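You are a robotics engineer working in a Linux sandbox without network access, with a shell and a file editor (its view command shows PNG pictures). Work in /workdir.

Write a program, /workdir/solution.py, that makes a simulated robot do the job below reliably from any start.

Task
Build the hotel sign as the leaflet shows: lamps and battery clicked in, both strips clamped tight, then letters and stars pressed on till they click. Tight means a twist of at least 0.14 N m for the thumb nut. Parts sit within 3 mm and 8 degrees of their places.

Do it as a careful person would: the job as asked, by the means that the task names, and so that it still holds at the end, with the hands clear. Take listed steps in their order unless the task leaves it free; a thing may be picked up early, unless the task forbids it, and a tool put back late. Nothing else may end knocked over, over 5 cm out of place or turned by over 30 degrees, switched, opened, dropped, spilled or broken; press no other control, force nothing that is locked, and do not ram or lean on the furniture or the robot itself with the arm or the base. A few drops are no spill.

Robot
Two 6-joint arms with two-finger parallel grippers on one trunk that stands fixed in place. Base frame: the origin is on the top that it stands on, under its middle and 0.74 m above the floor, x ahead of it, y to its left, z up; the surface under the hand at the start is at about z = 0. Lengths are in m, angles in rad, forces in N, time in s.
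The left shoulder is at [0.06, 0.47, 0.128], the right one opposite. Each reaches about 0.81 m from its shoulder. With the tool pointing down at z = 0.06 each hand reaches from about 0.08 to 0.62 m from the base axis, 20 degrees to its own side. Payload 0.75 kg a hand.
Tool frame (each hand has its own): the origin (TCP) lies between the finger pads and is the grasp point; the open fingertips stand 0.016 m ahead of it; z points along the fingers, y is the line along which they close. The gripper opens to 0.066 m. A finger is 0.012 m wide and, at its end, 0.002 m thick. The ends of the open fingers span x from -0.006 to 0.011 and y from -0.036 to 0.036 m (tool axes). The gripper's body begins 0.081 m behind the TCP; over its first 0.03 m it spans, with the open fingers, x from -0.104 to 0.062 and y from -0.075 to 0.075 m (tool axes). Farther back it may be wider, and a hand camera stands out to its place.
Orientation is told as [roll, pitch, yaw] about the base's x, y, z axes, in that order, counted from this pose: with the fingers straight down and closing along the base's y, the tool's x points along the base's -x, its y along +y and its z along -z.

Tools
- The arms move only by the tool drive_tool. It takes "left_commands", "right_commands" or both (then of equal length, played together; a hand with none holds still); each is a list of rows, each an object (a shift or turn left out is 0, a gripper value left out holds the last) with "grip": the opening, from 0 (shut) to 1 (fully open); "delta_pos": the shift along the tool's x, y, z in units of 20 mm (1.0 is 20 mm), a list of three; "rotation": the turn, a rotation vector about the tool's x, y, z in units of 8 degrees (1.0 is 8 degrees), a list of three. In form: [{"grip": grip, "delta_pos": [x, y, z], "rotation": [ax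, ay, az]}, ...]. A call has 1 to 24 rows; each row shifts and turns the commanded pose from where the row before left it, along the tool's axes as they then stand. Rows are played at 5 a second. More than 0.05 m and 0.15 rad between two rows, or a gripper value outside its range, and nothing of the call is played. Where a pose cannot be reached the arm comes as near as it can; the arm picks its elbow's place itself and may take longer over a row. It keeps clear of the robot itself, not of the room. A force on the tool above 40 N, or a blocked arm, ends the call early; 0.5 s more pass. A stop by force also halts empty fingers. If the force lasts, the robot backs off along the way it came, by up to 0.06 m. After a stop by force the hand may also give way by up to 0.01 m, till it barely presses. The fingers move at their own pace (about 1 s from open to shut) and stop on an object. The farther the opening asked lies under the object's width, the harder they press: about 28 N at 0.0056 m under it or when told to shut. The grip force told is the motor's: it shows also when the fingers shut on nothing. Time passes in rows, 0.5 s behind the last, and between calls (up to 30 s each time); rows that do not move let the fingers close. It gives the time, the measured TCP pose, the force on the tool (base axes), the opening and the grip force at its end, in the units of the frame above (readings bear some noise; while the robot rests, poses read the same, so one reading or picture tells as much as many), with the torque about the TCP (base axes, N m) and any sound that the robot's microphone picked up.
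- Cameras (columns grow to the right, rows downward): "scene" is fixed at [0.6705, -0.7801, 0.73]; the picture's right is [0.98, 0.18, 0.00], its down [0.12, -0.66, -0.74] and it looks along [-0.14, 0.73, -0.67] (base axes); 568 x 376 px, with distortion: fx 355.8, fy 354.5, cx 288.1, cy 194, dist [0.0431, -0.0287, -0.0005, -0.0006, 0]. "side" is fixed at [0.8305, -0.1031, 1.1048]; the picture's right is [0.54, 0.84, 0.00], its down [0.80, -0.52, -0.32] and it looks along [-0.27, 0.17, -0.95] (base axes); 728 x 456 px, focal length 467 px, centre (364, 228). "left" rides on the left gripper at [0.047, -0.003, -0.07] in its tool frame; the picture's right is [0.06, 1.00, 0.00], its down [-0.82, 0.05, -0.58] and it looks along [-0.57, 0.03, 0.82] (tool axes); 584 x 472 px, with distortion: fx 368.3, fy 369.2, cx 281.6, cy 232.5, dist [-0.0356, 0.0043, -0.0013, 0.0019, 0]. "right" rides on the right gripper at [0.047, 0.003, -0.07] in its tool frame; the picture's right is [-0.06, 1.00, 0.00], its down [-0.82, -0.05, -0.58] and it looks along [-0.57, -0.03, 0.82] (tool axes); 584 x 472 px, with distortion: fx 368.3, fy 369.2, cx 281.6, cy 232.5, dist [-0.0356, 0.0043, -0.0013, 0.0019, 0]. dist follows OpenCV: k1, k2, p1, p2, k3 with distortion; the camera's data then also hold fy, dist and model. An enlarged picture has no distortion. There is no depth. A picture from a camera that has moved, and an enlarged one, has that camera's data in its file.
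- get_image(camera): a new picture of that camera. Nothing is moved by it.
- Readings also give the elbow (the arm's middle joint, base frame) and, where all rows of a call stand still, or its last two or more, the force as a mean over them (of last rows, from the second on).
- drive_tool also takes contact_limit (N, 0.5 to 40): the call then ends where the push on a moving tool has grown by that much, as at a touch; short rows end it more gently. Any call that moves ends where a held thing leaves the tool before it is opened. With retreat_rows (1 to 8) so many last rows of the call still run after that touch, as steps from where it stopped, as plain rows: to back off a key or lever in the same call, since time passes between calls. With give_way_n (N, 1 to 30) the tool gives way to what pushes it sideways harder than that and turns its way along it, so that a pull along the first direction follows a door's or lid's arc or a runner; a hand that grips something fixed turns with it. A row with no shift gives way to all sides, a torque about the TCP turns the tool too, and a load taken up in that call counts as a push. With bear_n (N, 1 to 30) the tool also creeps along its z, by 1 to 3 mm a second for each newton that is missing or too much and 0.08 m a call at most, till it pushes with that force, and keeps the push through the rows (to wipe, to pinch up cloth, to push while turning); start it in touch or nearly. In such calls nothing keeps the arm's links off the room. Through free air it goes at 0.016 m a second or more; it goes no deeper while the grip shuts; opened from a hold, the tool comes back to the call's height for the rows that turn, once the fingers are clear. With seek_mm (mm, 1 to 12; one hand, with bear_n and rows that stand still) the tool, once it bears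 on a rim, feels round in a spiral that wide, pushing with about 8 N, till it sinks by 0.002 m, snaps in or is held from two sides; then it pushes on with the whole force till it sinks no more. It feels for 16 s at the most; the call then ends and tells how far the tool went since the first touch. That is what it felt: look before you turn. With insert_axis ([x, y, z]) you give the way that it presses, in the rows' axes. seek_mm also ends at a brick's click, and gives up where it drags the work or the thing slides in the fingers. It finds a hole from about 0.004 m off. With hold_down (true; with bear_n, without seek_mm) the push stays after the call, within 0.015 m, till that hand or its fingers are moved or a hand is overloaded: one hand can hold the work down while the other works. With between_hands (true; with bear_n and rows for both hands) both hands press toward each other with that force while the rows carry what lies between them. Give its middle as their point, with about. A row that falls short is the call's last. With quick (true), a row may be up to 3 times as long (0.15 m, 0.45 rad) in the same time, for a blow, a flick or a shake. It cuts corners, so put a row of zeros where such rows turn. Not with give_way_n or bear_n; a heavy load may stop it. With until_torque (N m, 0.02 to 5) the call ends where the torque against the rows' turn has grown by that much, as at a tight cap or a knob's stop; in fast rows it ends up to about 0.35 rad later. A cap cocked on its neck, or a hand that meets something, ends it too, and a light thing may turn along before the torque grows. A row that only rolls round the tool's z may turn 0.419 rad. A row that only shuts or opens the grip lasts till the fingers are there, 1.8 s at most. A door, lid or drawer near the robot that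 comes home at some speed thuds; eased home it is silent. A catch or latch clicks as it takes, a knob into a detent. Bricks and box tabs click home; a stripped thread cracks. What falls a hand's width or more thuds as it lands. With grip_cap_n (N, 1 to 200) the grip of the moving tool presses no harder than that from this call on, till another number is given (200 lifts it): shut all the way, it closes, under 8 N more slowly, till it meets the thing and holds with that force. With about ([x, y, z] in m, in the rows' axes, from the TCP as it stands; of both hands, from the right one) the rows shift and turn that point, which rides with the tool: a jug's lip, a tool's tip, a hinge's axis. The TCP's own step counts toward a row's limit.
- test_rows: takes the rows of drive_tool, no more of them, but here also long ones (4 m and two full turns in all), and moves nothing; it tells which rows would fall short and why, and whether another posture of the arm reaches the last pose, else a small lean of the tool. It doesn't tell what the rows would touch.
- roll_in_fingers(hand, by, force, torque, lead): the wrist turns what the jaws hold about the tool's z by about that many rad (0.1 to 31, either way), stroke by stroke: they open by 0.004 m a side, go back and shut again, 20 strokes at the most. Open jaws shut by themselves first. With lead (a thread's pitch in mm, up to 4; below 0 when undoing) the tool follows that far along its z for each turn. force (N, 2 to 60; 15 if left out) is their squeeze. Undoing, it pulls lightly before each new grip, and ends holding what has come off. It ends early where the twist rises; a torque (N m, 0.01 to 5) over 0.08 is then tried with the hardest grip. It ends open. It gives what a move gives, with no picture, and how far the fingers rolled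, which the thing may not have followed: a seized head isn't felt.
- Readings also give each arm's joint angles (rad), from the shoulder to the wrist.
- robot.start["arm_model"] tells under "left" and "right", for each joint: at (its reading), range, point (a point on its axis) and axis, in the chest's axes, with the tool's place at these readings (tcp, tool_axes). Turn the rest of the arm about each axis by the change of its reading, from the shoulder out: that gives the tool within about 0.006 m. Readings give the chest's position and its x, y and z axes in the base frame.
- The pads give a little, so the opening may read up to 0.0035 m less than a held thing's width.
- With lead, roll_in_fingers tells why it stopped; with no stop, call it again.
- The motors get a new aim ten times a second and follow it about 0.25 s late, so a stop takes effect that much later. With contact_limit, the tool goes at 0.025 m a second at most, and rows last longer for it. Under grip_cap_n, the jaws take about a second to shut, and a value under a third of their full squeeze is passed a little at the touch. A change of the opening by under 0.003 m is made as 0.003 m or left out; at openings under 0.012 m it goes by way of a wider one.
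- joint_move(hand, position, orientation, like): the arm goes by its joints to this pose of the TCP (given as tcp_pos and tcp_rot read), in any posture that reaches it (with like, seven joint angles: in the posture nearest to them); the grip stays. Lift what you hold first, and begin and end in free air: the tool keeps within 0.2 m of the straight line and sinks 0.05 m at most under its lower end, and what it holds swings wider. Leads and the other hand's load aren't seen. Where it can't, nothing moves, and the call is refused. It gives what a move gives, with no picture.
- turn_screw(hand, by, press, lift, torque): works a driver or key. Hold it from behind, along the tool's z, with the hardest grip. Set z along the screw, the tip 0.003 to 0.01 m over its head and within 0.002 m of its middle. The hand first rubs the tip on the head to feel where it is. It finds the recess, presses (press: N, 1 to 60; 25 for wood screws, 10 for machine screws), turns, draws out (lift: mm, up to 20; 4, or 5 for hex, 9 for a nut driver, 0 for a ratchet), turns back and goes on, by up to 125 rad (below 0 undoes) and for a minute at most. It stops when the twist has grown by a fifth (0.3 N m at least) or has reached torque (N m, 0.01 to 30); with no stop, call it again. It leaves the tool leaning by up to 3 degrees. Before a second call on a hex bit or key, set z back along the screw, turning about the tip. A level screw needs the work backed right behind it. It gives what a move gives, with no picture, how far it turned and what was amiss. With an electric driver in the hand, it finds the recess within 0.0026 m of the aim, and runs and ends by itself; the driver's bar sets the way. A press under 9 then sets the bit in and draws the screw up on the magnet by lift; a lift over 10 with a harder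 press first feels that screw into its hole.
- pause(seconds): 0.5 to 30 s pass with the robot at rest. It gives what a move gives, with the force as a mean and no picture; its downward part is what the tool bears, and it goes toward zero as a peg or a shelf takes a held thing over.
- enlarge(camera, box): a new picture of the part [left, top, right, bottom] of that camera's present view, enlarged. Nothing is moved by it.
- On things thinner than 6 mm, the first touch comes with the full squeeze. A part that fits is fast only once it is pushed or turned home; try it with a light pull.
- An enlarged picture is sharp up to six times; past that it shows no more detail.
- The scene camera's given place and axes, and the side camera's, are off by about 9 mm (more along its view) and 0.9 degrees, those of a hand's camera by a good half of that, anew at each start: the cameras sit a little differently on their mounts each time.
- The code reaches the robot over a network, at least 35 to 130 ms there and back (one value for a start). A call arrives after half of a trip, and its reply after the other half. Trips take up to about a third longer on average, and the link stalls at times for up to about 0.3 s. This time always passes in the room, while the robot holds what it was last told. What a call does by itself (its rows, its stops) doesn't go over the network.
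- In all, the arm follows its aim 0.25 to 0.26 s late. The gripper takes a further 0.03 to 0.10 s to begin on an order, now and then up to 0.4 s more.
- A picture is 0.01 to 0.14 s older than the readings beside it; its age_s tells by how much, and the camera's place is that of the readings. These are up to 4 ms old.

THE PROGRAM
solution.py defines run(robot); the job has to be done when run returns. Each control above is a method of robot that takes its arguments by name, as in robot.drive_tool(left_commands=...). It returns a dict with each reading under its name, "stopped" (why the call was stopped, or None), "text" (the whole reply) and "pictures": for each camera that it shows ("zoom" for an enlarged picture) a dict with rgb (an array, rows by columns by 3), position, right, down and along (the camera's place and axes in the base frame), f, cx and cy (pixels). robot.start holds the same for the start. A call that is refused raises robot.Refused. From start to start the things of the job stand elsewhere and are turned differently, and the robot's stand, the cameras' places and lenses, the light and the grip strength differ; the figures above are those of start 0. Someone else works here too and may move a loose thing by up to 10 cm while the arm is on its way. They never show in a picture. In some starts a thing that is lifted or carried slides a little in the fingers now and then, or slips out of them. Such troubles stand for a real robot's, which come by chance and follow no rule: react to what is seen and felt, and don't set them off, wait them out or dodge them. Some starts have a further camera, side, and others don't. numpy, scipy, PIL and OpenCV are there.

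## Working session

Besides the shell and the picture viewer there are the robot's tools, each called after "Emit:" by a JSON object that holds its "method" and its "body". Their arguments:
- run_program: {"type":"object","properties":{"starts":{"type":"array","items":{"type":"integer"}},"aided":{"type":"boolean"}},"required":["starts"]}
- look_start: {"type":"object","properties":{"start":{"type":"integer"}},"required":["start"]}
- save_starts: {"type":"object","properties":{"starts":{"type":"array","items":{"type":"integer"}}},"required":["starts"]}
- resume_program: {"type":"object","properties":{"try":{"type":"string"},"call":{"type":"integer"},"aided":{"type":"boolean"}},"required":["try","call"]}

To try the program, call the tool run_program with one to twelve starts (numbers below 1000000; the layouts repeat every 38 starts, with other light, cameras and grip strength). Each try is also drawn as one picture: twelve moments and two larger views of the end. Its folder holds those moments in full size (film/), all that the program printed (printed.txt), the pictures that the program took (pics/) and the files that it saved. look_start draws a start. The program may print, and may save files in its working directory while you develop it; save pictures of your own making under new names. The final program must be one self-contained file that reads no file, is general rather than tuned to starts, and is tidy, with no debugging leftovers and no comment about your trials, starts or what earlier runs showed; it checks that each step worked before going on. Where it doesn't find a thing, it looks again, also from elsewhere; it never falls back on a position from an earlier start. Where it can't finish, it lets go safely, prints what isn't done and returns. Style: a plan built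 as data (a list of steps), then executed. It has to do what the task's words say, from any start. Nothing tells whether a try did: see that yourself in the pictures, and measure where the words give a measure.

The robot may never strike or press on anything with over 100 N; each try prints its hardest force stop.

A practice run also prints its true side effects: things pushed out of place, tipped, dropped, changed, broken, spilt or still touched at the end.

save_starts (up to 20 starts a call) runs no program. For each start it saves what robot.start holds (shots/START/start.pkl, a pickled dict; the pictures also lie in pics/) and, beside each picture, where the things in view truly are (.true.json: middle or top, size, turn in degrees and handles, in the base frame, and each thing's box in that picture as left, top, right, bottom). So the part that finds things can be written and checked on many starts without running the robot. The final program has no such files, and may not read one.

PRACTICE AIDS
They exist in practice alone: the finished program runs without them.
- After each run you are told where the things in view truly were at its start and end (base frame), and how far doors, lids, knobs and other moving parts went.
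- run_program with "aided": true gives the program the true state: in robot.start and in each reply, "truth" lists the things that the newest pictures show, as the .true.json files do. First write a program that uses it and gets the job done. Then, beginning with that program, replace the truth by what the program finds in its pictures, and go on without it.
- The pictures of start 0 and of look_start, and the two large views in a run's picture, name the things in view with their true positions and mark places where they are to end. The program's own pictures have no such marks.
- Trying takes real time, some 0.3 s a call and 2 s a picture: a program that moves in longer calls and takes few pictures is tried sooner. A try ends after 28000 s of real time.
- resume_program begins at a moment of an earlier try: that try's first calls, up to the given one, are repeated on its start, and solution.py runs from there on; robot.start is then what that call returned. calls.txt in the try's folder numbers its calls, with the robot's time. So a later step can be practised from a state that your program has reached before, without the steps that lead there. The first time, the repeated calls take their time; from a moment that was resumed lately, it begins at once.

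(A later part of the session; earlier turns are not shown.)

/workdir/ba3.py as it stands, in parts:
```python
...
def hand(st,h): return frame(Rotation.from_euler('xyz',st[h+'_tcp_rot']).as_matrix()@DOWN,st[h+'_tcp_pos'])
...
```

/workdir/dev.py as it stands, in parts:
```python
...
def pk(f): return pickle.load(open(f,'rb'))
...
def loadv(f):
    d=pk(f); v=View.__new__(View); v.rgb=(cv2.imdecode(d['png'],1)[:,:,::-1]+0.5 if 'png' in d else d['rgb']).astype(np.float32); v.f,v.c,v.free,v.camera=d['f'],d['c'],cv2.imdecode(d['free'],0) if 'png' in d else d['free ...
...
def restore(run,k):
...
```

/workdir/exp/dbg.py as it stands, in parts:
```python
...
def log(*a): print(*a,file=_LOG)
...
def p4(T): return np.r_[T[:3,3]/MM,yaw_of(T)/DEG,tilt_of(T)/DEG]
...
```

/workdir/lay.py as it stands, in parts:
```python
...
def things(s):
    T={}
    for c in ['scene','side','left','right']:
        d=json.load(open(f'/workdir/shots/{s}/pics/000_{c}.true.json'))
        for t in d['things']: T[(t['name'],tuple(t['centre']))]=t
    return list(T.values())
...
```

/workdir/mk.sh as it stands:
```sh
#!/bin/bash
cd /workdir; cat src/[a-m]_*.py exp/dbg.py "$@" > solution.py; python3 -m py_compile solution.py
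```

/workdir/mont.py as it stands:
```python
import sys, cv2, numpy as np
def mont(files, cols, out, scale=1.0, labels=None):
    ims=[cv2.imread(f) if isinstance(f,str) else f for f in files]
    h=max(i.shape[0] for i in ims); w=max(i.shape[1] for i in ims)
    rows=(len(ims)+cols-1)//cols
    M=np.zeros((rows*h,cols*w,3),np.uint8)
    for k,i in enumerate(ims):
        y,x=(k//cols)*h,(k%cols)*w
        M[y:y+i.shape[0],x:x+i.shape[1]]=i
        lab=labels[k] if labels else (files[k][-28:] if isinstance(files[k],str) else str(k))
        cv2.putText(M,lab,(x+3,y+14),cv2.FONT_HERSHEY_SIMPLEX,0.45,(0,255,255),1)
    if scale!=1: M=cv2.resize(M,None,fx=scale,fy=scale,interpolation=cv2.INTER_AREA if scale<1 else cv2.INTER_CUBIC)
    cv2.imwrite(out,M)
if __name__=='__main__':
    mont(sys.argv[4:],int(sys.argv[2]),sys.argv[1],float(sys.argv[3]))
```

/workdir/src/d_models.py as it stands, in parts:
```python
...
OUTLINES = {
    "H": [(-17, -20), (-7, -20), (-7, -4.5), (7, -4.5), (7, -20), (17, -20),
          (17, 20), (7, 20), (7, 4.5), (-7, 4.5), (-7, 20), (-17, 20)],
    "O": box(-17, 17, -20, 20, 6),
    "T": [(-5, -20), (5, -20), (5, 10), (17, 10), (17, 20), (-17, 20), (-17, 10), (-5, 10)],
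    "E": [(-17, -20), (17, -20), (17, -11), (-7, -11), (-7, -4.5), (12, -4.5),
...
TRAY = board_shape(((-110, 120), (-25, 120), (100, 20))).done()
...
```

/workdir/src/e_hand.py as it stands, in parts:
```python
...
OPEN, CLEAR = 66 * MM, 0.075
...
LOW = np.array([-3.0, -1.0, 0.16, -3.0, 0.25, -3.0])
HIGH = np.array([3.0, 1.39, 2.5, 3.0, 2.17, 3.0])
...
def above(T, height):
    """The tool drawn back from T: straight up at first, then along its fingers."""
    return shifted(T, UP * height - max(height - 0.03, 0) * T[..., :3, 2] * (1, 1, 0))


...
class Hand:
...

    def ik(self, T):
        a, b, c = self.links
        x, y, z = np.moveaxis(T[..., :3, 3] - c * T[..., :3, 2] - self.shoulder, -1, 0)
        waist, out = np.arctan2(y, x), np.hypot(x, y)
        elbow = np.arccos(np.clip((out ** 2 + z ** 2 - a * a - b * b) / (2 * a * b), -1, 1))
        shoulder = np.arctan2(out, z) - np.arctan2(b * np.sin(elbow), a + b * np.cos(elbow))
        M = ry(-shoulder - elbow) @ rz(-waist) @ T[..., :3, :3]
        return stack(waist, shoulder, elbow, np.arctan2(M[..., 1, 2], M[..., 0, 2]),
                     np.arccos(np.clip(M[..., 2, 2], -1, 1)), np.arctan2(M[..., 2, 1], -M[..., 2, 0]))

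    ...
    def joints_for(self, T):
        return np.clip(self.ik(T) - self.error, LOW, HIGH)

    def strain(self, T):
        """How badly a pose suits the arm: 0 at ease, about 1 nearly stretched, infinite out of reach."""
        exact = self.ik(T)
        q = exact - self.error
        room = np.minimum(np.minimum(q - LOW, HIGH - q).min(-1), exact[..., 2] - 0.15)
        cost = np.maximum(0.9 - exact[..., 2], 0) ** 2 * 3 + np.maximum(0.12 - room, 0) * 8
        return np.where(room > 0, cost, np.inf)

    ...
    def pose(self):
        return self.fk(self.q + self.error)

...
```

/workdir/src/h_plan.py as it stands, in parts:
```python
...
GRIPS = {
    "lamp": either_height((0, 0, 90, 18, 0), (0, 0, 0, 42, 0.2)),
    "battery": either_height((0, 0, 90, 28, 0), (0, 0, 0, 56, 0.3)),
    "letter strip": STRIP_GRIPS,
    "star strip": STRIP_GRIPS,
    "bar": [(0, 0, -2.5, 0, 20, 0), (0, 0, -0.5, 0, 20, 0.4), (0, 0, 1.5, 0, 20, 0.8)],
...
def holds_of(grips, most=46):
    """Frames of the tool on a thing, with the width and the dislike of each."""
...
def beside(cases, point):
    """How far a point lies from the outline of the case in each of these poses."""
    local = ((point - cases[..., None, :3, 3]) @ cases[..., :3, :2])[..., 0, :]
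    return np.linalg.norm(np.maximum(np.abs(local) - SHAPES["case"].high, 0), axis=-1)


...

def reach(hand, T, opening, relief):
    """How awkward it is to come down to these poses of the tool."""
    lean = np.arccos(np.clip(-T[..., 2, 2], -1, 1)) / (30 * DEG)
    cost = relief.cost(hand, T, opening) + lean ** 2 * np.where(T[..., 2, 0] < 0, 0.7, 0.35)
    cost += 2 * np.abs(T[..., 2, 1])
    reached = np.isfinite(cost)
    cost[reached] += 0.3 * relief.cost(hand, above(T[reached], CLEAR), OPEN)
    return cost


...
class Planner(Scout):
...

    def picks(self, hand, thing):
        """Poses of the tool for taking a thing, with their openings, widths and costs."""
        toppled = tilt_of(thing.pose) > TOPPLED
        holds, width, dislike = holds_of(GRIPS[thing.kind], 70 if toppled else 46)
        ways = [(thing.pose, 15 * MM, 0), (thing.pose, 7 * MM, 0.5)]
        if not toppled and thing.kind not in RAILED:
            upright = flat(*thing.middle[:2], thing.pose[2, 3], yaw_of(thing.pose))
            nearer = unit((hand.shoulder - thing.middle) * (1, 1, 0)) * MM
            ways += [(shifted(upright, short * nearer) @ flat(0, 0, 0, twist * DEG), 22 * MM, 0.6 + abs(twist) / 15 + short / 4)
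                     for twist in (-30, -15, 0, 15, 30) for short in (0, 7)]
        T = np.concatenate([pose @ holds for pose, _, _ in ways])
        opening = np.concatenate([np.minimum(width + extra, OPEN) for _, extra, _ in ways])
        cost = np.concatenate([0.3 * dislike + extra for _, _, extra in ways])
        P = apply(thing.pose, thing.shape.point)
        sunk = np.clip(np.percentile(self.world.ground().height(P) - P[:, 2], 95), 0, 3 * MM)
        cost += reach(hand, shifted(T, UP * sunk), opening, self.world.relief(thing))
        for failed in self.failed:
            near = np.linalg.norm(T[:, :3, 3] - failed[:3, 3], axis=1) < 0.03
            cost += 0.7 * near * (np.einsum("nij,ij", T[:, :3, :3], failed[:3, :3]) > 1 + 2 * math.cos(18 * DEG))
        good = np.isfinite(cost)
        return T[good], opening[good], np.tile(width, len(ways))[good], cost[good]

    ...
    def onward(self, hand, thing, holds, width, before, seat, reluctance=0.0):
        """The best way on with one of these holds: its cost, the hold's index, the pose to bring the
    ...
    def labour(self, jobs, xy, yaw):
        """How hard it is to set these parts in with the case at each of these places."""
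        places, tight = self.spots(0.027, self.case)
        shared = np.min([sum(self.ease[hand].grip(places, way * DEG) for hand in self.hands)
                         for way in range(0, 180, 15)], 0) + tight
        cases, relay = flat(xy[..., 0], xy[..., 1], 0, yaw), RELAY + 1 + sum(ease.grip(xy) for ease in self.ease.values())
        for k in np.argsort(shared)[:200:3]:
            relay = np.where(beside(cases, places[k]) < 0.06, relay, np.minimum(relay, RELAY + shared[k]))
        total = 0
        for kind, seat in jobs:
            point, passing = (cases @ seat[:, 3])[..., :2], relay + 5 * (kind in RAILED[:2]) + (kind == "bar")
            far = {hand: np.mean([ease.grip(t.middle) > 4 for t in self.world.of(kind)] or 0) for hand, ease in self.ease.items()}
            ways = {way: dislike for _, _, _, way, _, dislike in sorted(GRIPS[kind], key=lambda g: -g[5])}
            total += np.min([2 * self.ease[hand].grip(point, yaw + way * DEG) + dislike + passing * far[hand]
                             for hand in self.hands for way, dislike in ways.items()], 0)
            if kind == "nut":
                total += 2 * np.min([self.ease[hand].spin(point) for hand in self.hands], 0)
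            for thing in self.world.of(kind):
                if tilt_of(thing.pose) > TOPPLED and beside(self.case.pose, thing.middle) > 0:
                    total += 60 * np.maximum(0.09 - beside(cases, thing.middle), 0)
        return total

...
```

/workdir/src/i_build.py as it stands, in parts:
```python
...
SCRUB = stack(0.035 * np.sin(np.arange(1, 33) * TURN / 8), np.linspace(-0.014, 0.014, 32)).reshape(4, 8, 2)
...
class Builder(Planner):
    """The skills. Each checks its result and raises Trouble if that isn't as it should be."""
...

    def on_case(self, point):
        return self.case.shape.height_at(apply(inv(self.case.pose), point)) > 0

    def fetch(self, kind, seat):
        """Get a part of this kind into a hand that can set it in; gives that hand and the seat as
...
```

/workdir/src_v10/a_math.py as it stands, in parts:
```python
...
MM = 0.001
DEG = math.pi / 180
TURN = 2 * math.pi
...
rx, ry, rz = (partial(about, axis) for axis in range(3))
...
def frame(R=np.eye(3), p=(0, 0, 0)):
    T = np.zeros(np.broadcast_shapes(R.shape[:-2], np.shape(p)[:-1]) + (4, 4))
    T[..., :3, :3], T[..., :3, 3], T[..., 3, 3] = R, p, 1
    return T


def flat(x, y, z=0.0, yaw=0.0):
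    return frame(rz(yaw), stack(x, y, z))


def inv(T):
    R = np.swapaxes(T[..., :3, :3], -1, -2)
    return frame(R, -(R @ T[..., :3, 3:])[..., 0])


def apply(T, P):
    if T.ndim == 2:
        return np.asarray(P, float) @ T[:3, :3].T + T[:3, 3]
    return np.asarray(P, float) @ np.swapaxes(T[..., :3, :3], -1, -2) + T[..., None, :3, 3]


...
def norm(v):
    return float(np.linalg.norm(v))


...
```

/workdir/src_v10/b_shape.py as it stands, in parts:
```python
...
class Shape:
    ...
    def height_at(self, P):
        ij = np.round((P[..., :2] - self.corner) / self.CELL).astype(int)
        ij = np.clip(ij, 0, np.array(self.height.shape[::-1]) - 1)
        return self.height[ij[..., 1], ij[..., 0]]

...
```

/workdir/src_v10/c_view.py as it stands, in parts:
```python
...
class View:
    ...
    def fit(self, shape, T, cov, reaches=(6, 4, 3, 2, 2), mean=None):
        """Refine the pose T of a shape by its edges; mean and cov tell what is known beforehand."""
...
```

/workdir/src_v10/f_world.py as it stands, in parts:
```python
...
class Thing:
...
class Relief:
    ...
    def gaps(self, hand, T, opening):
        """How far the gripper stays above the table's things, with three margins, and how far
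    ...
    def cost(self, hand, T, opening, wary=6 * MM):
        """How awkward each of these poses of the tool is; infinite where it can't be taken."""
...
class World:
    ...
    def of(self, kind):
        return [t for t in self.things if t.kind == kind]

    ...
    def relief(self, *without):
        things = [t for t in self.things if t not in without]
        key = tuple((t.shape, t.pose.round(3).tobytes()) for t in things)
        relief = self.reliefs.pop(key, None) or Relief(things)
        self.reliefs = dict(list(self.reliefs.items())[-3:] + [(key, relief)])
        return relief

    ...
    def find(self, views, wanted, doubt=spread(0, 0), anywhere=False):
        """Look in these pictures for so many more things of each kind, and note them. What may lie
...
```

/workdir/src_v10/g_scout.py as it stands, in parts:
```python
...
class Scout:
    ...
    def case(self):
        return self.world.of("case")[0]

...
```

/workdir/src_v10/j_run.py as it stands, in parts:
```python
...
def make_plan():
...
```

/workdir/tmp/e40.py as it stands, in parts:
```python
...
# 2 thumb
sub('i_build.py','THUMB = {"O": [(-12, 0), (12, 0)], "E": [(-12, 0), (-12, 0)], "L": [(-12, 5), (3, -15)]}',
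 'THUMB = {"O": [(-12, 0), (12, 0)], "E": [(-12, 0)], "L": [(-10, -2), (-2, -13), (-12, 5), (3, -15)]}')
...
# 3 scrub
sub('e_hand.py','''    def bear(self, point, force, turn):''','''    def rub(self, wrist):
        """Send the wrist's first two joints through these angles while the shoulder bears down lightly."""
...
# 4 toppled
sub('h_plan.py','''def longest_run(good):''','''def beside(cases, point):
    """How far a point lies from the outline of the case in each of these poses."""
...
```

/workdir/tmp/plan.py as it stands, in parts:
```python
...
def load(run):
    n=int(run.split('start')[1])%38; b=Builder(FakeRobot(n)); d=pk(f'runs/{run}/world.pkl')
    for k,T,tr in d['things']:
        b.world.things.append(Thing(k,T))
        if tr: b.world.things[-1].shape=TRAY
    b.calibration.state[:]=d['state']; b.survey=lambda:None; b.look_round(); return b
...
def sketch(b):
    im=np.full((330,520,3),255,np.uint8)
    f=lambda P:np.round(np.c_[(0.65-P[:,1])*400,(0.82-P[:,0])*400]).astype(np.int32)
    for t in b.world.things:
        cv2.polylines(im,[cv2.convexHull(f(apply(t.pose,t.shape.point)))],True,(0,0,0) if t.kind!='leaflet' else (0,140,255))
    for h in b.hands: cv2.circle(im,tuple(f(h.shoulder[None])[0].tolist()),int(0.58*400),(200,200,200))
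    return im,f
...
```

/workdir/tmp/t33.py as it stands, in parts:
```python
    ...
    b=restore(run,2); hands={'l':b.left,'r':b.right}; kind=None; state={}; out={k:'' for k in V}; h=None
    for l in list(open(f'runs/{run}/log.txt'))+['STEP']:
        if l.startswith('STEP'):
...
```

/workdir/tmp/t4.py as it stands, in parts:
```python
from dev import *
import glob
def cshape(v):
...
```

```bash
cd /workdir && export PYTHONPATH=$PYTHONPATH:. && cat > tmp/t34.py <<'EOF'
from dev import *
import glob
for run in sys.argv[1:]:
    d=pk(f'runs/{run}/world.pkl'); w=World()
    old={}
    for k,T,tr in d['things']:
        if k in OUTLINES: old[k]=T; continue
        w.things.append(Thing(k,T))
        if tr: w.things[-1].shape=TRAY
    views=[loadv(f)[0] for f in sorted(glob.glob(f'runs/{run}/v*_survey.pkl'))[:12]]
    found=w.find(views,dict.fromkeys('HOTEL',1))
    print(run,len(views),' | '.join('%s %.2f d%.1f'%(t.kind,t.fit.support,norm((t.pose-old[t.kind])[:3,3])*1000) for t in found),flush=True)
    print('    ',[l.strip()[l.index('}')-1:] for l in open(f'runs/{run}/log.txt') if l.startswith('  find') and "'H'" in l][:1] and re.findall(r'[HOTEL] \d\.\d\d',[l for l in open(f'runs/{run}/log.txt') if l.startswith('  find') and "'H'" in l][0]))
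EOF
sed -i 's/^import glob/import glob,re/' tmp/t34.py && python3 tmp/t34.py 028_start8 028_start15 028_start16 028_start4 028_start6 028_start9 027_start0 027_start7 027_start19 && python3 tmp/plan.py 028_start8
```

```text
028_start8 12 E 0.91 d0.3 | O 0.93 d0.4 | L 0.92 d0.3 | H 0.88 d0.7 | T 0.93 d0.3
     ['E 0.91', 'O 0.93', 'L 0.94', 'H 0.90', 'T 0.90']
028_start15 12 E 0.94 d0.1 | H 0.94 d0.1 | T 0.94 d0.4 | L 0.92 d0.7
     ['H 0.94', 'E 0.95', 'T 0.95', 'L 0.94']
028_start16 12 O 0.94 d0.4 | E 0.91 d0.8 | H 0.91 d0.4 | T 0.91 d0.4 | L 0.74 d2.5
     ['E 0.93', 'H 0.94', 'O 0.94', 'T 0.93', 'L 0.73']
028_start4 12 E 0.93 d2.3 | T 0.95 d0.2 | H 0.90 d1.8 | O 0.91 d0.7 | L 0.93 d1.1
     ['H 0.94', 'E 0.92', 'T 0.96', 'L 0.95', 'O 0.87']
028_start6 12 H 0.93 d0.2 | E 0.91 d0.2 | L 0.96 d0.2 | O 0.86 d4.6 | T 0.87 d1.9
     ['H 0.94', 'L 0.96', 'E 0.90', 'T 0.89', 'O 0.85']
028_start9 12 E 0.95 d0.4 | H 0.95 d0.2 | T 0.96 d0.5 | O 0.95 d0.1 | L 0.98 d0.1
     ['E 0.95', 'H 0.95', 'T 0.97', 'L 0.98', 'O 0.94']
027_start0 10 O 0.96 d0.4 | L 0.97 d0.1 | E 0.92 d0.5 | H 0.90 d0.6 | T 0.83 d0.9
     ['O 0.96', 'L 0.97', 'E 0.93', 'H 0.92', 'T 0.88']
027_start7 11 E 0.90 d0.1 | H 0.91 d0.2 | O 0.94 d0.1 | L 0.93 d0.4 | T 0.87 d0.1
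     ['H 0.94', 'O 0.94', 'E 0.90', 'L 0.95', 'T 0.90']
027_start19 12 H 0.95 d0.3 | O 0.94 d0.6 | E 0.89 d1.0 | L 0.92 d0.3 | T 0.92 d0.1
     ['H 0.95', 'O 0.96', 'E 0.91', 'L 0.94', 'T 0.93']
028_start8 load 4 
  BRING [533, -20, -106] -l w21 x-132 l-15 n9-> [474, -49, -76] -r w26 x105 l8 n4-> [439, -55, -89] (3s)
    lamp l8=0.1; lamp l22=0.6; lamp l10>c r8=0.2; lamp NOWAY; 
  BRING [439, -55, -89] (1s)
    battery r-1=0.5; letterS r-8=0.5; starS r-28=1.3; bar r-28>c l15=0.2; bar r10=0.0; nut r-8>c l22=0.4; spin l29/0.1; nut r15=0.2; spin r29/0.0; 
  BRING [439, -55, -89] -r w50 x95 l0 n4-> [447, 2, -94] (2s)
    H l8=2.4; O l26=0.8; T l15=0.2; E l15=1.0; L l23=1.0; star l16=0.2; star l22=0.6; star l33=1.1; 
  cpu 19 MB 248
```

```bash
cd /workdir && export PYTHONPATH=$PYTHONPATH:. && cat > tmp/t35.py <<'EOF'
from tmp.plan import *
b=load('028_start8')
for t in b.world.of('lamp'): print(p4(t.pose),t.pose[:3,2],beside(b.case.pose,t.middle))
b.case.pose=flat(.439,-.055,0,-89*DEG)
for t in b.world.of('lamp'): print(beside(b.case.pose,t.middle))
im,f=sketch(b); cv2.imwrite('tmp/o.png',cv2.resize(im,None,fx=2,fy=2))
EOF
python3 tmp/t35.py; grep -n "route lamp\|DRAG\|STEP [1-6] " runs/028_start8/log.txt | cut -c1-200 | head -50
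```

```text
[389.  364.8   6.1 132.2   0. ] [-0.  0.  1.] 0.26296428304693786
[449.4 381.5   4.5 118.    0.5] [ 0.01 -0.    1.  ] 0.256539243115943
[366.  418.2   4.4  32.5  22.6] [-0.19  0.33  0.92] 0.3234681456115351
[487.7 163.4   9.4   0.   90.1] [-0. -1. -0.] 0.03479410639068036
0.27863542256413937
0.2942400618292317
0.33464037439215205
0.06889549428287661
43:STEP 1 set the case within reach call 46 t 64.6 cpu 31 MB 234
44:  DRAG [ 533  -20    0 -106    0] ('->', [493, -38, 0, -116, 0], 'right', [132, -35, 13], 'lean', 0, 4)
57:  DRAG [ 495  -40    0 -116    0] ('->', [440, -7, 0, -91, 0], 'left', [-132, -34, 14], 'lean', -15, 8)
72:  DRAG [445  -5   0 -92   0] None
73:STEP 2 click in a lamp call 78 t 104.2 cpu 36 MB 241
74:  route lamp [389 365   6 132   0] ('left', 'lean', 0, 'open', 33, 'tip', [0, 0, 5], 'elbow 1.86')
111:STEP 3 click in a lamp call 113 t 143.1 cpu 39 MB 241
112:  route lamp [449 381   4 118   1] ('left', 'lean', 15, 'open', 33, 'tip', [-1, 0, 6], 'elbow 1.80')
150:STEP 4 click in a lamp call 148 t 176.8 cpu 42 MB 241
151:  route lamp [366 418   4  33  23] ('left', 'lean', 36, 'open', 33, 'tip', [-2, 0, 7], 'elbow 1.85')
186:STEP 5 click in a lamp call 180 t 210.8 cpu 46 MB 241
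189:  route lamp [492 164   9   0  89] None
192:  route lamp [492 163   9   0  89] None
200:  DRAG [445  -5   0 -92   0] ('->', [418, -5, 0, -82, 0], 'left', [-105, 0, 12], 'lean', 0, 3)
213:  DRAG [419  -3   0 -81   0] None
215:  route lamp [490 163   8   0  89] None
218:  route lamp [489 162   8   0  89] None
226:  DRAG [419  -1   0 -80   0] ('->', [446, -32, 0, -75, 0], 'right', [132, 35, 14], 'lean', 8, 3)
240:  DRAG [443 -35   0 -74   0] None
243:  route lamp [489 163   8  -1  89] None
246:  route lamp [490 162   8  -1  89] None
254:  DRAG [443 -36   0 -74   0] ('->', [452, 3, 0, -69, 0], 'right', [132, -35, 14], 'lean', -8, 3)
268:  DRAG [451   5   0 -70   0] None
271:  route lamp [489 163   9  -1  89] None
274:  route lamp [490 163   8   0  89] None
280:  DRAG [450   5   0 -71   0] ('->', [460, -31, 0, -65, 0], 'left', [-132, -35, 14], 'lean', 8, 3)
296:  DRAG [466 -31   0 -64   0] None
298:  route lamp [490 163   9  -1  89] None
302:  route lamp [490 163  10   0  89] None
310:  DRAG [465 -32   0 -63   0] ('->', [477, 9, 0, -53, 0], 'right', [132, -34, 14], 'lean', -15, 4)
324:  DRAG [475  10   0 -53   0] None
327:  route lamp [490 164  10  -1  89] None
330:  route lamp [490 162  10   0  89] None
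336:  DRAG [474  11   0 -54   0] ('->', [498, -19, 0, -60, 0], 'left', [-132, 35, 13], 'lean', 0, 3)
349:  DRAG [500 -19   0 -59   0] None
351:  route lamp [489 166   8   0  89] ('left', 'lean', -19, 'open', 57, 'tip', [0, -3, 9], 'elbow 0.60')
370:  route lamp [449 229   5 100   0] ('left', 'lean', 22, 'open', 33, 'tip', [1, 0, 6], 'elbow 1.06')
417:STEP 6 set the case within reach call 410 t 488.6 cpu 78 MB 241
418:  DRAG [501 -20   0 -60   0] ('->', [458, -15, 0, -80, 0], 'right', [132, -34, 14], 'lean', -15, 6)
434:  DRAG [460 -15   0 -80   0] ('->', [428, -37, 0, -86, 0], 'right', [54, 0, 13], 'lean', 22, 3)
447:  DRAG [427 -38   0 -87   0] None
1093:  DRAG [428 -50   0 -87   0] ('->', [440, 13, 0, -98, 0], 'left', [-95, -35, 22], 'lean', 0, 5)
1108:  DRAG [429  13   0 -99   0] None
1850:  DRAG [ 428   15    0 -101    0] ('->', [445, -3, 0, -97, 0], 'right', [95, 35, 23], 'lean', 8, 2)
1864:  DRAG [438   5   0 -96   0] ('->', [415, 16, 0, -91, 0], 'left', [-44, 35, 24], 'lean', 15, 2)
1881:  DRAG [415  14   0 -90   0] None
```

```bash
cd /workdir && export PYTHONPATH=$PYTHONPATH:. && cat > tmp/t35.py <<'EOF'
from tmp.plan import *
b=load('028_start8')
t=b.world.of('lamp')[3]; seat=make_plan()[5].arguments[1]
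for x,y,a in ((439,-55,-89),(439,-70,-89),(439,-100,-89),(480,-55,-70),(500,-19,-59),(400,-55,-89),(439,-200,-89)):
    b.case.pose=flat(x*MM,y*MM,0,a*DEG); out=[]
    for h in b.hands:
        T,op,w,c=b.picks(h,t)
        r=b.onward(h,t,inv(t.pose)@T,w,c,b.case.pose@seat) if len(T) else [None]
        out.append((h.name,len(T),sorted(set(round(math.acos(-x[2,2])/DEG) for x in T)),r[0]))
    print(x,y,a,'%.3f'%beside(b.case.pose,t.middle),out)
EOF
python3 tmp/t35.py
```

```text
439 -55 -89 0.069 [('left', 0, [], None), ('right', 0, [], None)]
439 -70 -89 0.084 [('left', 0, [], None), ('right', 0, [], None)]
439 -100 -89 0.114 [('left', 0, [], None), ('right', 0, [], None)]
480 -55 -70 0.057 [('left', 0, [], None), ('right', 0, [], None)]
500 -19 -59 0.024 [('left', 0, [], None), ('right', 0, [], None)]
400 -55 -89 0.075 [('left', 0, [], None), ('right', 0, [], None)]
439 -200 -89 0.214 [('left', 0, [], None), ('right', 0, [], None)]
```

```bash
cd /workdir && export PYTHONPATH=$PYTHONPATH:. && cat tmp/t32.py && cat > tmp/t36.py <<'EOF'
from tmp.plan import *
b=restore('028_start8',5)
t=b.world.of('lamp')[0]; seat=make_plan()[5].arguments[1]; print(p4(t.pose),t.pose[:3,2])
for pose in (t.pose, frame(rz(-1*DEG)@rx(89*DEG),(0.489,0.166,0.009)), frame(rz(-1*DEG)@rx(-89*DEG),(0.489,0.153,0.009))):
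  t.pose=pose; print(t.pose[:3,2])
  for x,y,a in ((439,-55,-89),(500,-19,-59),(439,-200,-89)):
    b.case.pose=flat(x*MM,y*MM,0,a*DEG)
    for h in b.hands:
        holds,width,_=holds_of(GRIPS['lamp'],70); T=t.pose@holds
        st=h.strain(T); ok=np.isfinite(st)
        over,bes=b.world.relief(t).gaps(h,T[ok],np.minimum(width[ok]+7*MM,OPEN))
        print(x,y,a,h.name,ok.sum(),[(round(math.acos(-X[2,2])/DEG),int(w*1000),round(o*1000),round(s*1000)) for X,o,s,w in sorted(zip(T[ok],over[0],bes,width[ok]),key=lambda r:-r[1])[:5]])
EOF
python3 tmp/t36.py
```

```text
from dev import *
b=restore(sys.argv[1],int(sys.argv[2]))
thing=b.world.of('lamp')[0]; print(p4(thing.pose), thing.pose.round(2), p4(b.case.pose))
seat=b.case.pose@flat(-30*MM,35*MM,FLOOR*MM)
for hand in b.hands:
    T,opening,width,cost=b.picks(hand,thing); print(hand.name,len(T))
    H=inv(thing.pose)@T
    for h,c,w,t in zip(H,cost,width,T): print('  cost %.1f w %d'%(c,w*1000),'z in thing',h[:3,2].round(2),'y',h[:3,1].round(2),'tool z',t[:3,2].round(2))
    poses,after=b.rests(hand,thing,seat); print(len(poses),np.sort(after)[:5])
    if len(T):
        relief=b.world.relief(thing)
        P=shifted(poses[:,None],sticking_out(H)[:,None]*UP)
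        c=reach(hand,P@H,np.minimum(width+10*MM,OPEN),relief); print(np.isfinite(c).sum(0))
for t in b.world.things: print(t.kind,p4(t.pose))
[487.7 163.4   9.4   0.   90.1] [-0. -1. -0.]
[-0. -1. -0.]
439 -55 -89 left 26 [(20, 42, 4, 92), (20, 42, 4, 92), (20, 42, 4, 102), (20, 42, 4, 102), (28, 42, 3, 83)]
439 -55 -89 right 6 [(90, 18, -117, -50), (90, 18, -117, -48), (90, 18, -117, -49), (90, 18, -117, -50), (90, 18, -117, -50)]
500 -19 -59 left 26 [(20, 42, 4, 92), (20, 42, 4, 92), (20, 42, 4, 102), (20, 42, 4, 102), (28, 42, 3, 96)]
500 -19 -59 right 6 [(90, 18, -92, -50), (90, 18, -92, -49), (90, 18, -92, -48), (90, 18, -92, -50), (90, 18, -92, -50)]
439 -200 -89 left 26 [(20, 42, 4, 92), (20, 42, 4, 92), (20, 42, 4, 102), (20, 42, 4, 102), (28, 42, 3, 83)]
439 -200 -89 right 6 [(90, 18, -70, -48), (90, 18, -70, -50), (90, 18, -70, -50), (90, 18, -70, -49), (90, 18, -70, -50)]
[-0.02 -1.    0.02]
439 -55 -89 left 28 [(19, 42, 4, 92), (19, 42, 4, 103), (19, 42, 4, 92), (19, 42, 4, 103), (27, 42, 3, 83)]
439 -55 -89 right 3 [(89, 18, -115, -50), (89, 18, -115, -50), (89, 18, -115, -50)]
500 -19 -59 left 28 [(19, 42, 4, 92), (19, 42, 4, 103), (19, 42, 4, 92), (19, 42, 4, 103), (27, 42, 3, 83)]
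500 -19 -59 right 3 [(89, 18, -91, -50), (89, 18, -91, -50), (89, 18, -116, -50)]
439 -200 -89 left 28 [(19, 42, 4, 92), (19, 42, 4, 103), (19, 42, 4, 92), (19, 42, 4, 103), (27, 42, 3, 83)]
439 -200 -89 right 3 [(89, 18, -69, -50), (89, 18, -70, -50), (89, 18, -70, -50)]
[0.02 1.   0.02]
439 -55 -89 left 130 [(19, 42, 3, 132), (19, 42, 3, 138), (27, 42, 2, 140), (27, 42, 2, 147), (34, 42, 1, 148)]
439 -55 -89 right 0 []
500 -19 -59 left 130 [(19, 42, 3, 132), (19, 42, 3, 138), (27, 42, 2, 140), (27, 42, 2, 147), (34, 42, 1, 148)]
500 -19 -59 right 0 []
439 -200 -89 left 130 [(19, 42, 3, 132), (19, 42, 3, 138), (27, 42, 2, 140), (27, 42, 2, 147), (34, 42, 1, 148)]
439 -200 -89 right 0 []
```

```bash
cd /workdir && export PYTHONPATH=$PYTHONPATH:. && cat > tmp/t36.py <<'EOF'
from tmp.plan import *
b=restore('028_start8',5)
t=b.world.of('lamp')[0]; seat=make_plan()[5].arguments[1]; print(p4(t.pose),t.pose[:3,2])
for pose in (t.pose, frame(rz(-1*DEG)@rx(89*DEG),(0.489,0.166,0.009))):
  t.pose=pose; print(t.pose[:3,2])
  for x,y,a in ((445,-5,-92),(439,-200,-89)):
    b.case.pose=flat(x*MM,y*MM,0,a*DEG)
    for h in b.hands[:1]:
        holds,width,_=holds_of(GRIPS['lamp'],70); T=t.pose@holds
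        st=h.strain(T); ok=np.isfinite(st); rel=b.world.relief(t)
        for X,w in zip(T[ok],width[ok]):
            c=rel.cost(h,X,w+7*MM)
            if np.isfinite(c): print(x,y,a,'z',X[:3,2],'x',X[:3,0],'c %.1f'%c,'hover %.1f'%rel.cost(h,above(X,CLEAR),OPEN),h.ik(X),h.ik(above(X,CLEAR)))
EOF
python3 tmp/t36.py
```

```text
[487.7 163.4   9.4   0.   90.1] [-0. -1. -0.]
[-0. -1. -0.]
439 -200 -89 z [ 0.    0.47 -0.88] x [0.   0.88 0.47] c 2.0 hover inf [-0.78  1.36  0.21  0.37  1.91  0.86] [-0.8   1.34  0.    0.4   2.12  0.93]
439 -200 -89 z [ 0.    0.34 -0.94] x [0.   0.94 0.34] c 0.4 hover inf [-0.74  1.18  0.52  0.26  1.68  0.83] [-0.76  1.32  0.    0.29  2.05  0.91]
439 -200 -89 z [ 0.    0.47 -0.88] x [-0.   -0.88 -0.47] c 1.1 hover inf [-0.77  1.29  0.32  0.36  1.86 -2.29] [-0.79  1.34  0.    0.4   2.13 -2.2 ]
439 -200 -89 z [ 0.    0.34 -0.94] x [-0.   -0.94 -0.34] c 0.3 hover inf [-0.73  1.15  0.58  0.26  1.66 -2.31] [-0.75  1.31  0.    0.29  2.06 -2.22]
439 -200 -89 z [ 0.    0.47 -0.88] x [0.   0.88 0.47] c 2.5 hover inf [-0.78  1.38  0.16  0.37  1.93  0.87] [-0.8   1.35  0.    0.4   2.12  0.92]
439 -200 -89 z [ 0.    0.34 -0.94] x [0.   0.94 0.34] c 0.5 hover inf [-0.75  1.19  0.5   0.26  1.69  0.83] [-0.77  1.32  0.    0.29  2.05  0.91]
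439 -200 -89 z [ 0.    0.47 -0.88] x [-0.   -0.88 -0.47] c 1.3 hover inf [-0.77  1.31  0.29  0.36  1.87 -2.29] [-0.8   1.34  0.    0.4   2.13 -2.21]
439 -200 -89 z [ 0.    0.34 -0.94] x [-0.   -0.94 -0.34] c 0.3 hover inf [-0.74  1.15  0.56  0.26  1.66 -2.31] [-0.76  1.31  0.    0.29  2.06 -2.22]
[-0.02 -1.    0.02]
439 -200 -89 z [ 0.01  0.45 -0.89] x [0.02 0.89 0.45] c 1.2 hover inf [-0.77  1.3   0.31  0.35  1.85  0.86] [-0.79  1.34  0.    0.39  2.11  0.94]
439 -200 -89 z [ 0.01  0.33 -0.95] x [0.02 0.95 0.33] c 0.3 hover inf [-0.74  1.15  0.56  0.25  1.64  0.84] [-0.75  1.31  0.    0.27  2.04  0.93]
439 -200 -89 z [ 0.01  0.45 -0.89] x [-0.02 -0.89 -0.45] c 0.8 hover inf [-0.76  1.26  0.39  0.35  1.81 -2.29] [-0.79  1.33  0.    0.39  2.11 -2.19]
439 -200 -89 z [ 0.01  0.33 -0.95] x [-0.02 -0.95 -0.33] c 0.2 hover 1.8 [-0.73  1.12  0.61  0.25  1.62 -2.29] [-0.74  1.2   0.22  0.26  1.94 -2.23]
439 -200 -89 z [ 0.01  0.45 -0.89] x [0.02 0.89 0.45] c 1.4 hover inf [-0.77  1.32  0.28  0.35  1.86  0.86] [-0.8   1.34  0.    0.39  2.11  0.94]
439 -200 -89 z [ 0.01  0.33 -0.95] x [0.02 0.95 0.33] c 0.4 hover inf [-0.74  1.16  0.55  0.25  1.65  0.84] [-0.76  1.31  0.    0.27  2.04  0.93]
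439 -200 -89 z [ 0.01  0.45 -0.89] x [-0.02 -0.89 -0.45] c 0.8 hover inf [-0.76  1.27  0.37  0.35  1.82 -2.28] [-0.79  1.33  0.    0.39  2.11 -2.19]
439 -200 -89 z [ 0.01  0.33 -0.95] x [-0.02 -0.95 -0.33] c 0.3 hover 2.3 [-0.73  1.13  0.6   0.25  1.63 -2.29] [-0.75  1.22  0.18  0.27  1.96 -2.23]
```

```bash
cd /workdir && export PYTHONPATH=$PYTHONPATH:. && cat > tmp/e41.py <<'EOF'
from tmp.ed import *
sub('e_hand.py','''    def ik(self, T):
''','''    def ik(self, T, bent=0.0):
''')
sub('e_hand.py','''(2 * a * b), -1, 1))''','''(2 * a * b), -1, math.cos(bent)))''')
sub('e_hand.py','np.clip(self.ik(T) - self.error, LOW, HIGH)','np.clip(self.ik(T, LOW[2] + self.error[2]) - self.error, LOW, HIGH)')
sub('h_plan.py','def reach(hand, T, opening, relief):','def reach(hand, T, opening, relief, height=CLEAR):')
sub('h_plan.py','above(T[reached], CLEAR), OPEN)','above(T[reached], height), OPEN)')
sub('h_plan.py','opening, self.world.relief(thing))','opening, self.world.relief(thing), 0.04 if toppled else CLEAR)')
sub('i_build.py','''    def on_case(self, point):
        return self.case.shape.height_at(apply(inv(self.case.pose), point)) > 0

''','')
sub('h_plan.py','''    def picks(self, hand, thing):''','''    def on_case(self, point):
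        return beside(self.case.pose, point) == 0

    def picks(self, hand, thing):''')
sub('h_plan.py','and beside(self.case.pose, thing.middle) > 0:','and not self.on_case(thing.middle):')
EOF
python3 tmp/e41.py; cat > tmp/t35.py <<'EOF'
from tmp.plan import *
b=load('028_start8')
t=b.world.of('lamp')[3]; seat=make_plan()[5].arguments[1]
for x,y,a in ((445,-5,-92),(445,-20,-92),(445,-35,-92),(439,-55,-89),(439,-70,-89),(439,-100,-89),(480,-55,-70),(500,-19,-59),(400,-55,-89),(439,-200,-89)):
    b.case.pose=flat(x*MM,y*MM,0,a*DEG); out=[]
    for h in b.hands:
        T,op,w,c=b.picks(h,t)
        r=b.onward(h,t,inv(t.pose)@T,w,c,b.case.pose@seat) if len(T) else [None]
        out.append((h.name,len(T),sorted(set(round(math.acos(-x[2,2])/DEG) for x in T)),r[0]))
    print(x,y,a,'%.3f'%beside(b.case.pose,t.middle),out)
EOF
python3 tmp/t35.py; python3 tmp/plan.py 028_start8
```

```text
445 -5 -92 0.021 [('left', 0, [], None), ('right', 0, [], None)]
445 -20 -92 0.036 [('left', 7, [20], np.float64(4.196574518449599)), ('right', 0, [], None)]
445 -35 -92 0.051 [('left', 8, [20], np.float64(4.430711054351268)), ('right', 0, [], None)]
439 -55 -89 0.069 [('left', 8, [20], np.float64(4.511029412651527)), ('right', 0, [], None)]
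439 -70 -89 0.084 [('left', 8, [20], np.float64(5.02883889500193)), ('right', 0, [], None)]
439 -100 -89 0.114 [('left', 8, [20], np.float64(6.381941801550853)), ('right', 0, [], None)]
480 -55 -70 0.057 [('left', 8, [20], np.float64(4.317143155851992)), ('right', 0, [], None)]
500 -19 -59 0.024 [('left', 8, [20], np.float64(3.874587666172853)), ('right', 0, [], None)]
400 -55 -89 0.075 [('left', 8, [20], np.float64(3.8722321626928897)), ('right', 0, [], None)]
439 -200 -89 0.214 [('left', 8, [20], np.float64(4.368193447263335)), ('right', 0, [], None)]
028_start8 load 4 
  BRING [533, -20, -106] -l w21 x-132 l-15 n9-> [474, -49, -76] -r w26 x105 l8 n4-> [439, -55, -89] (3s)
    lamp l8=0.1; lamp l22=0.6; lamp l10>c r8=0.2; lamp l-20> l28=1.1; 
  BRING [439, -55, -89] (1s)
    battery r-1=0.5; letterS r-8=0.5; starS r-28=1.3; bar r-28>c l15=0.2; bar r10=0.0; nut r-8>c l22=0.4; spin l29/0.1; nut r15=0.2; spin r29/0.0; 
  BRING [439, -55, -89] -r w50 x95 l0 n4-> [447, 2, -94] (2s)
    H l8=2.4; O l26=0.8; T l15=0.2; E l15=1.0; L l23=1.0; star l16=0.2; star l22=0.6; star l33=1.1; 
  cpu 20 MB 237
```

```bash
cd /workdir && cat > exp/scrub.py <<'EOF'

_RNG=np.random.default_rng(int(abs(time.process_time())*1e6)%100000)
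def _dir(): a=_RNG.uniform(0,TURN); return np.array([math.cos(a),math.sin(a)])
_aim0=Builder.aim; _scrub0=Builder.scrub
def _aim(s,hand,seat,target,aside):
    if hand.load.kind=='nut' and not getattr(hand.load,'teased',0):
        hand.load.teased=1; aside=aside+1.8*MM*_dir(); log('  TEASE',aside*1000)
    return _aim0(s,hand,seat,target,aside)
def _scrub(s,hand,target):
    d=0.7*MM*_dir(); log('  SCRUB',d*1000)
    return _scrub0(s,hand,target@flat(d[0],d[1],0))
Builder.aim=_aim; Builder.scrub=_scrub
EOF
./mk.sh exp/scrub.py
```

```text
(no output)
```

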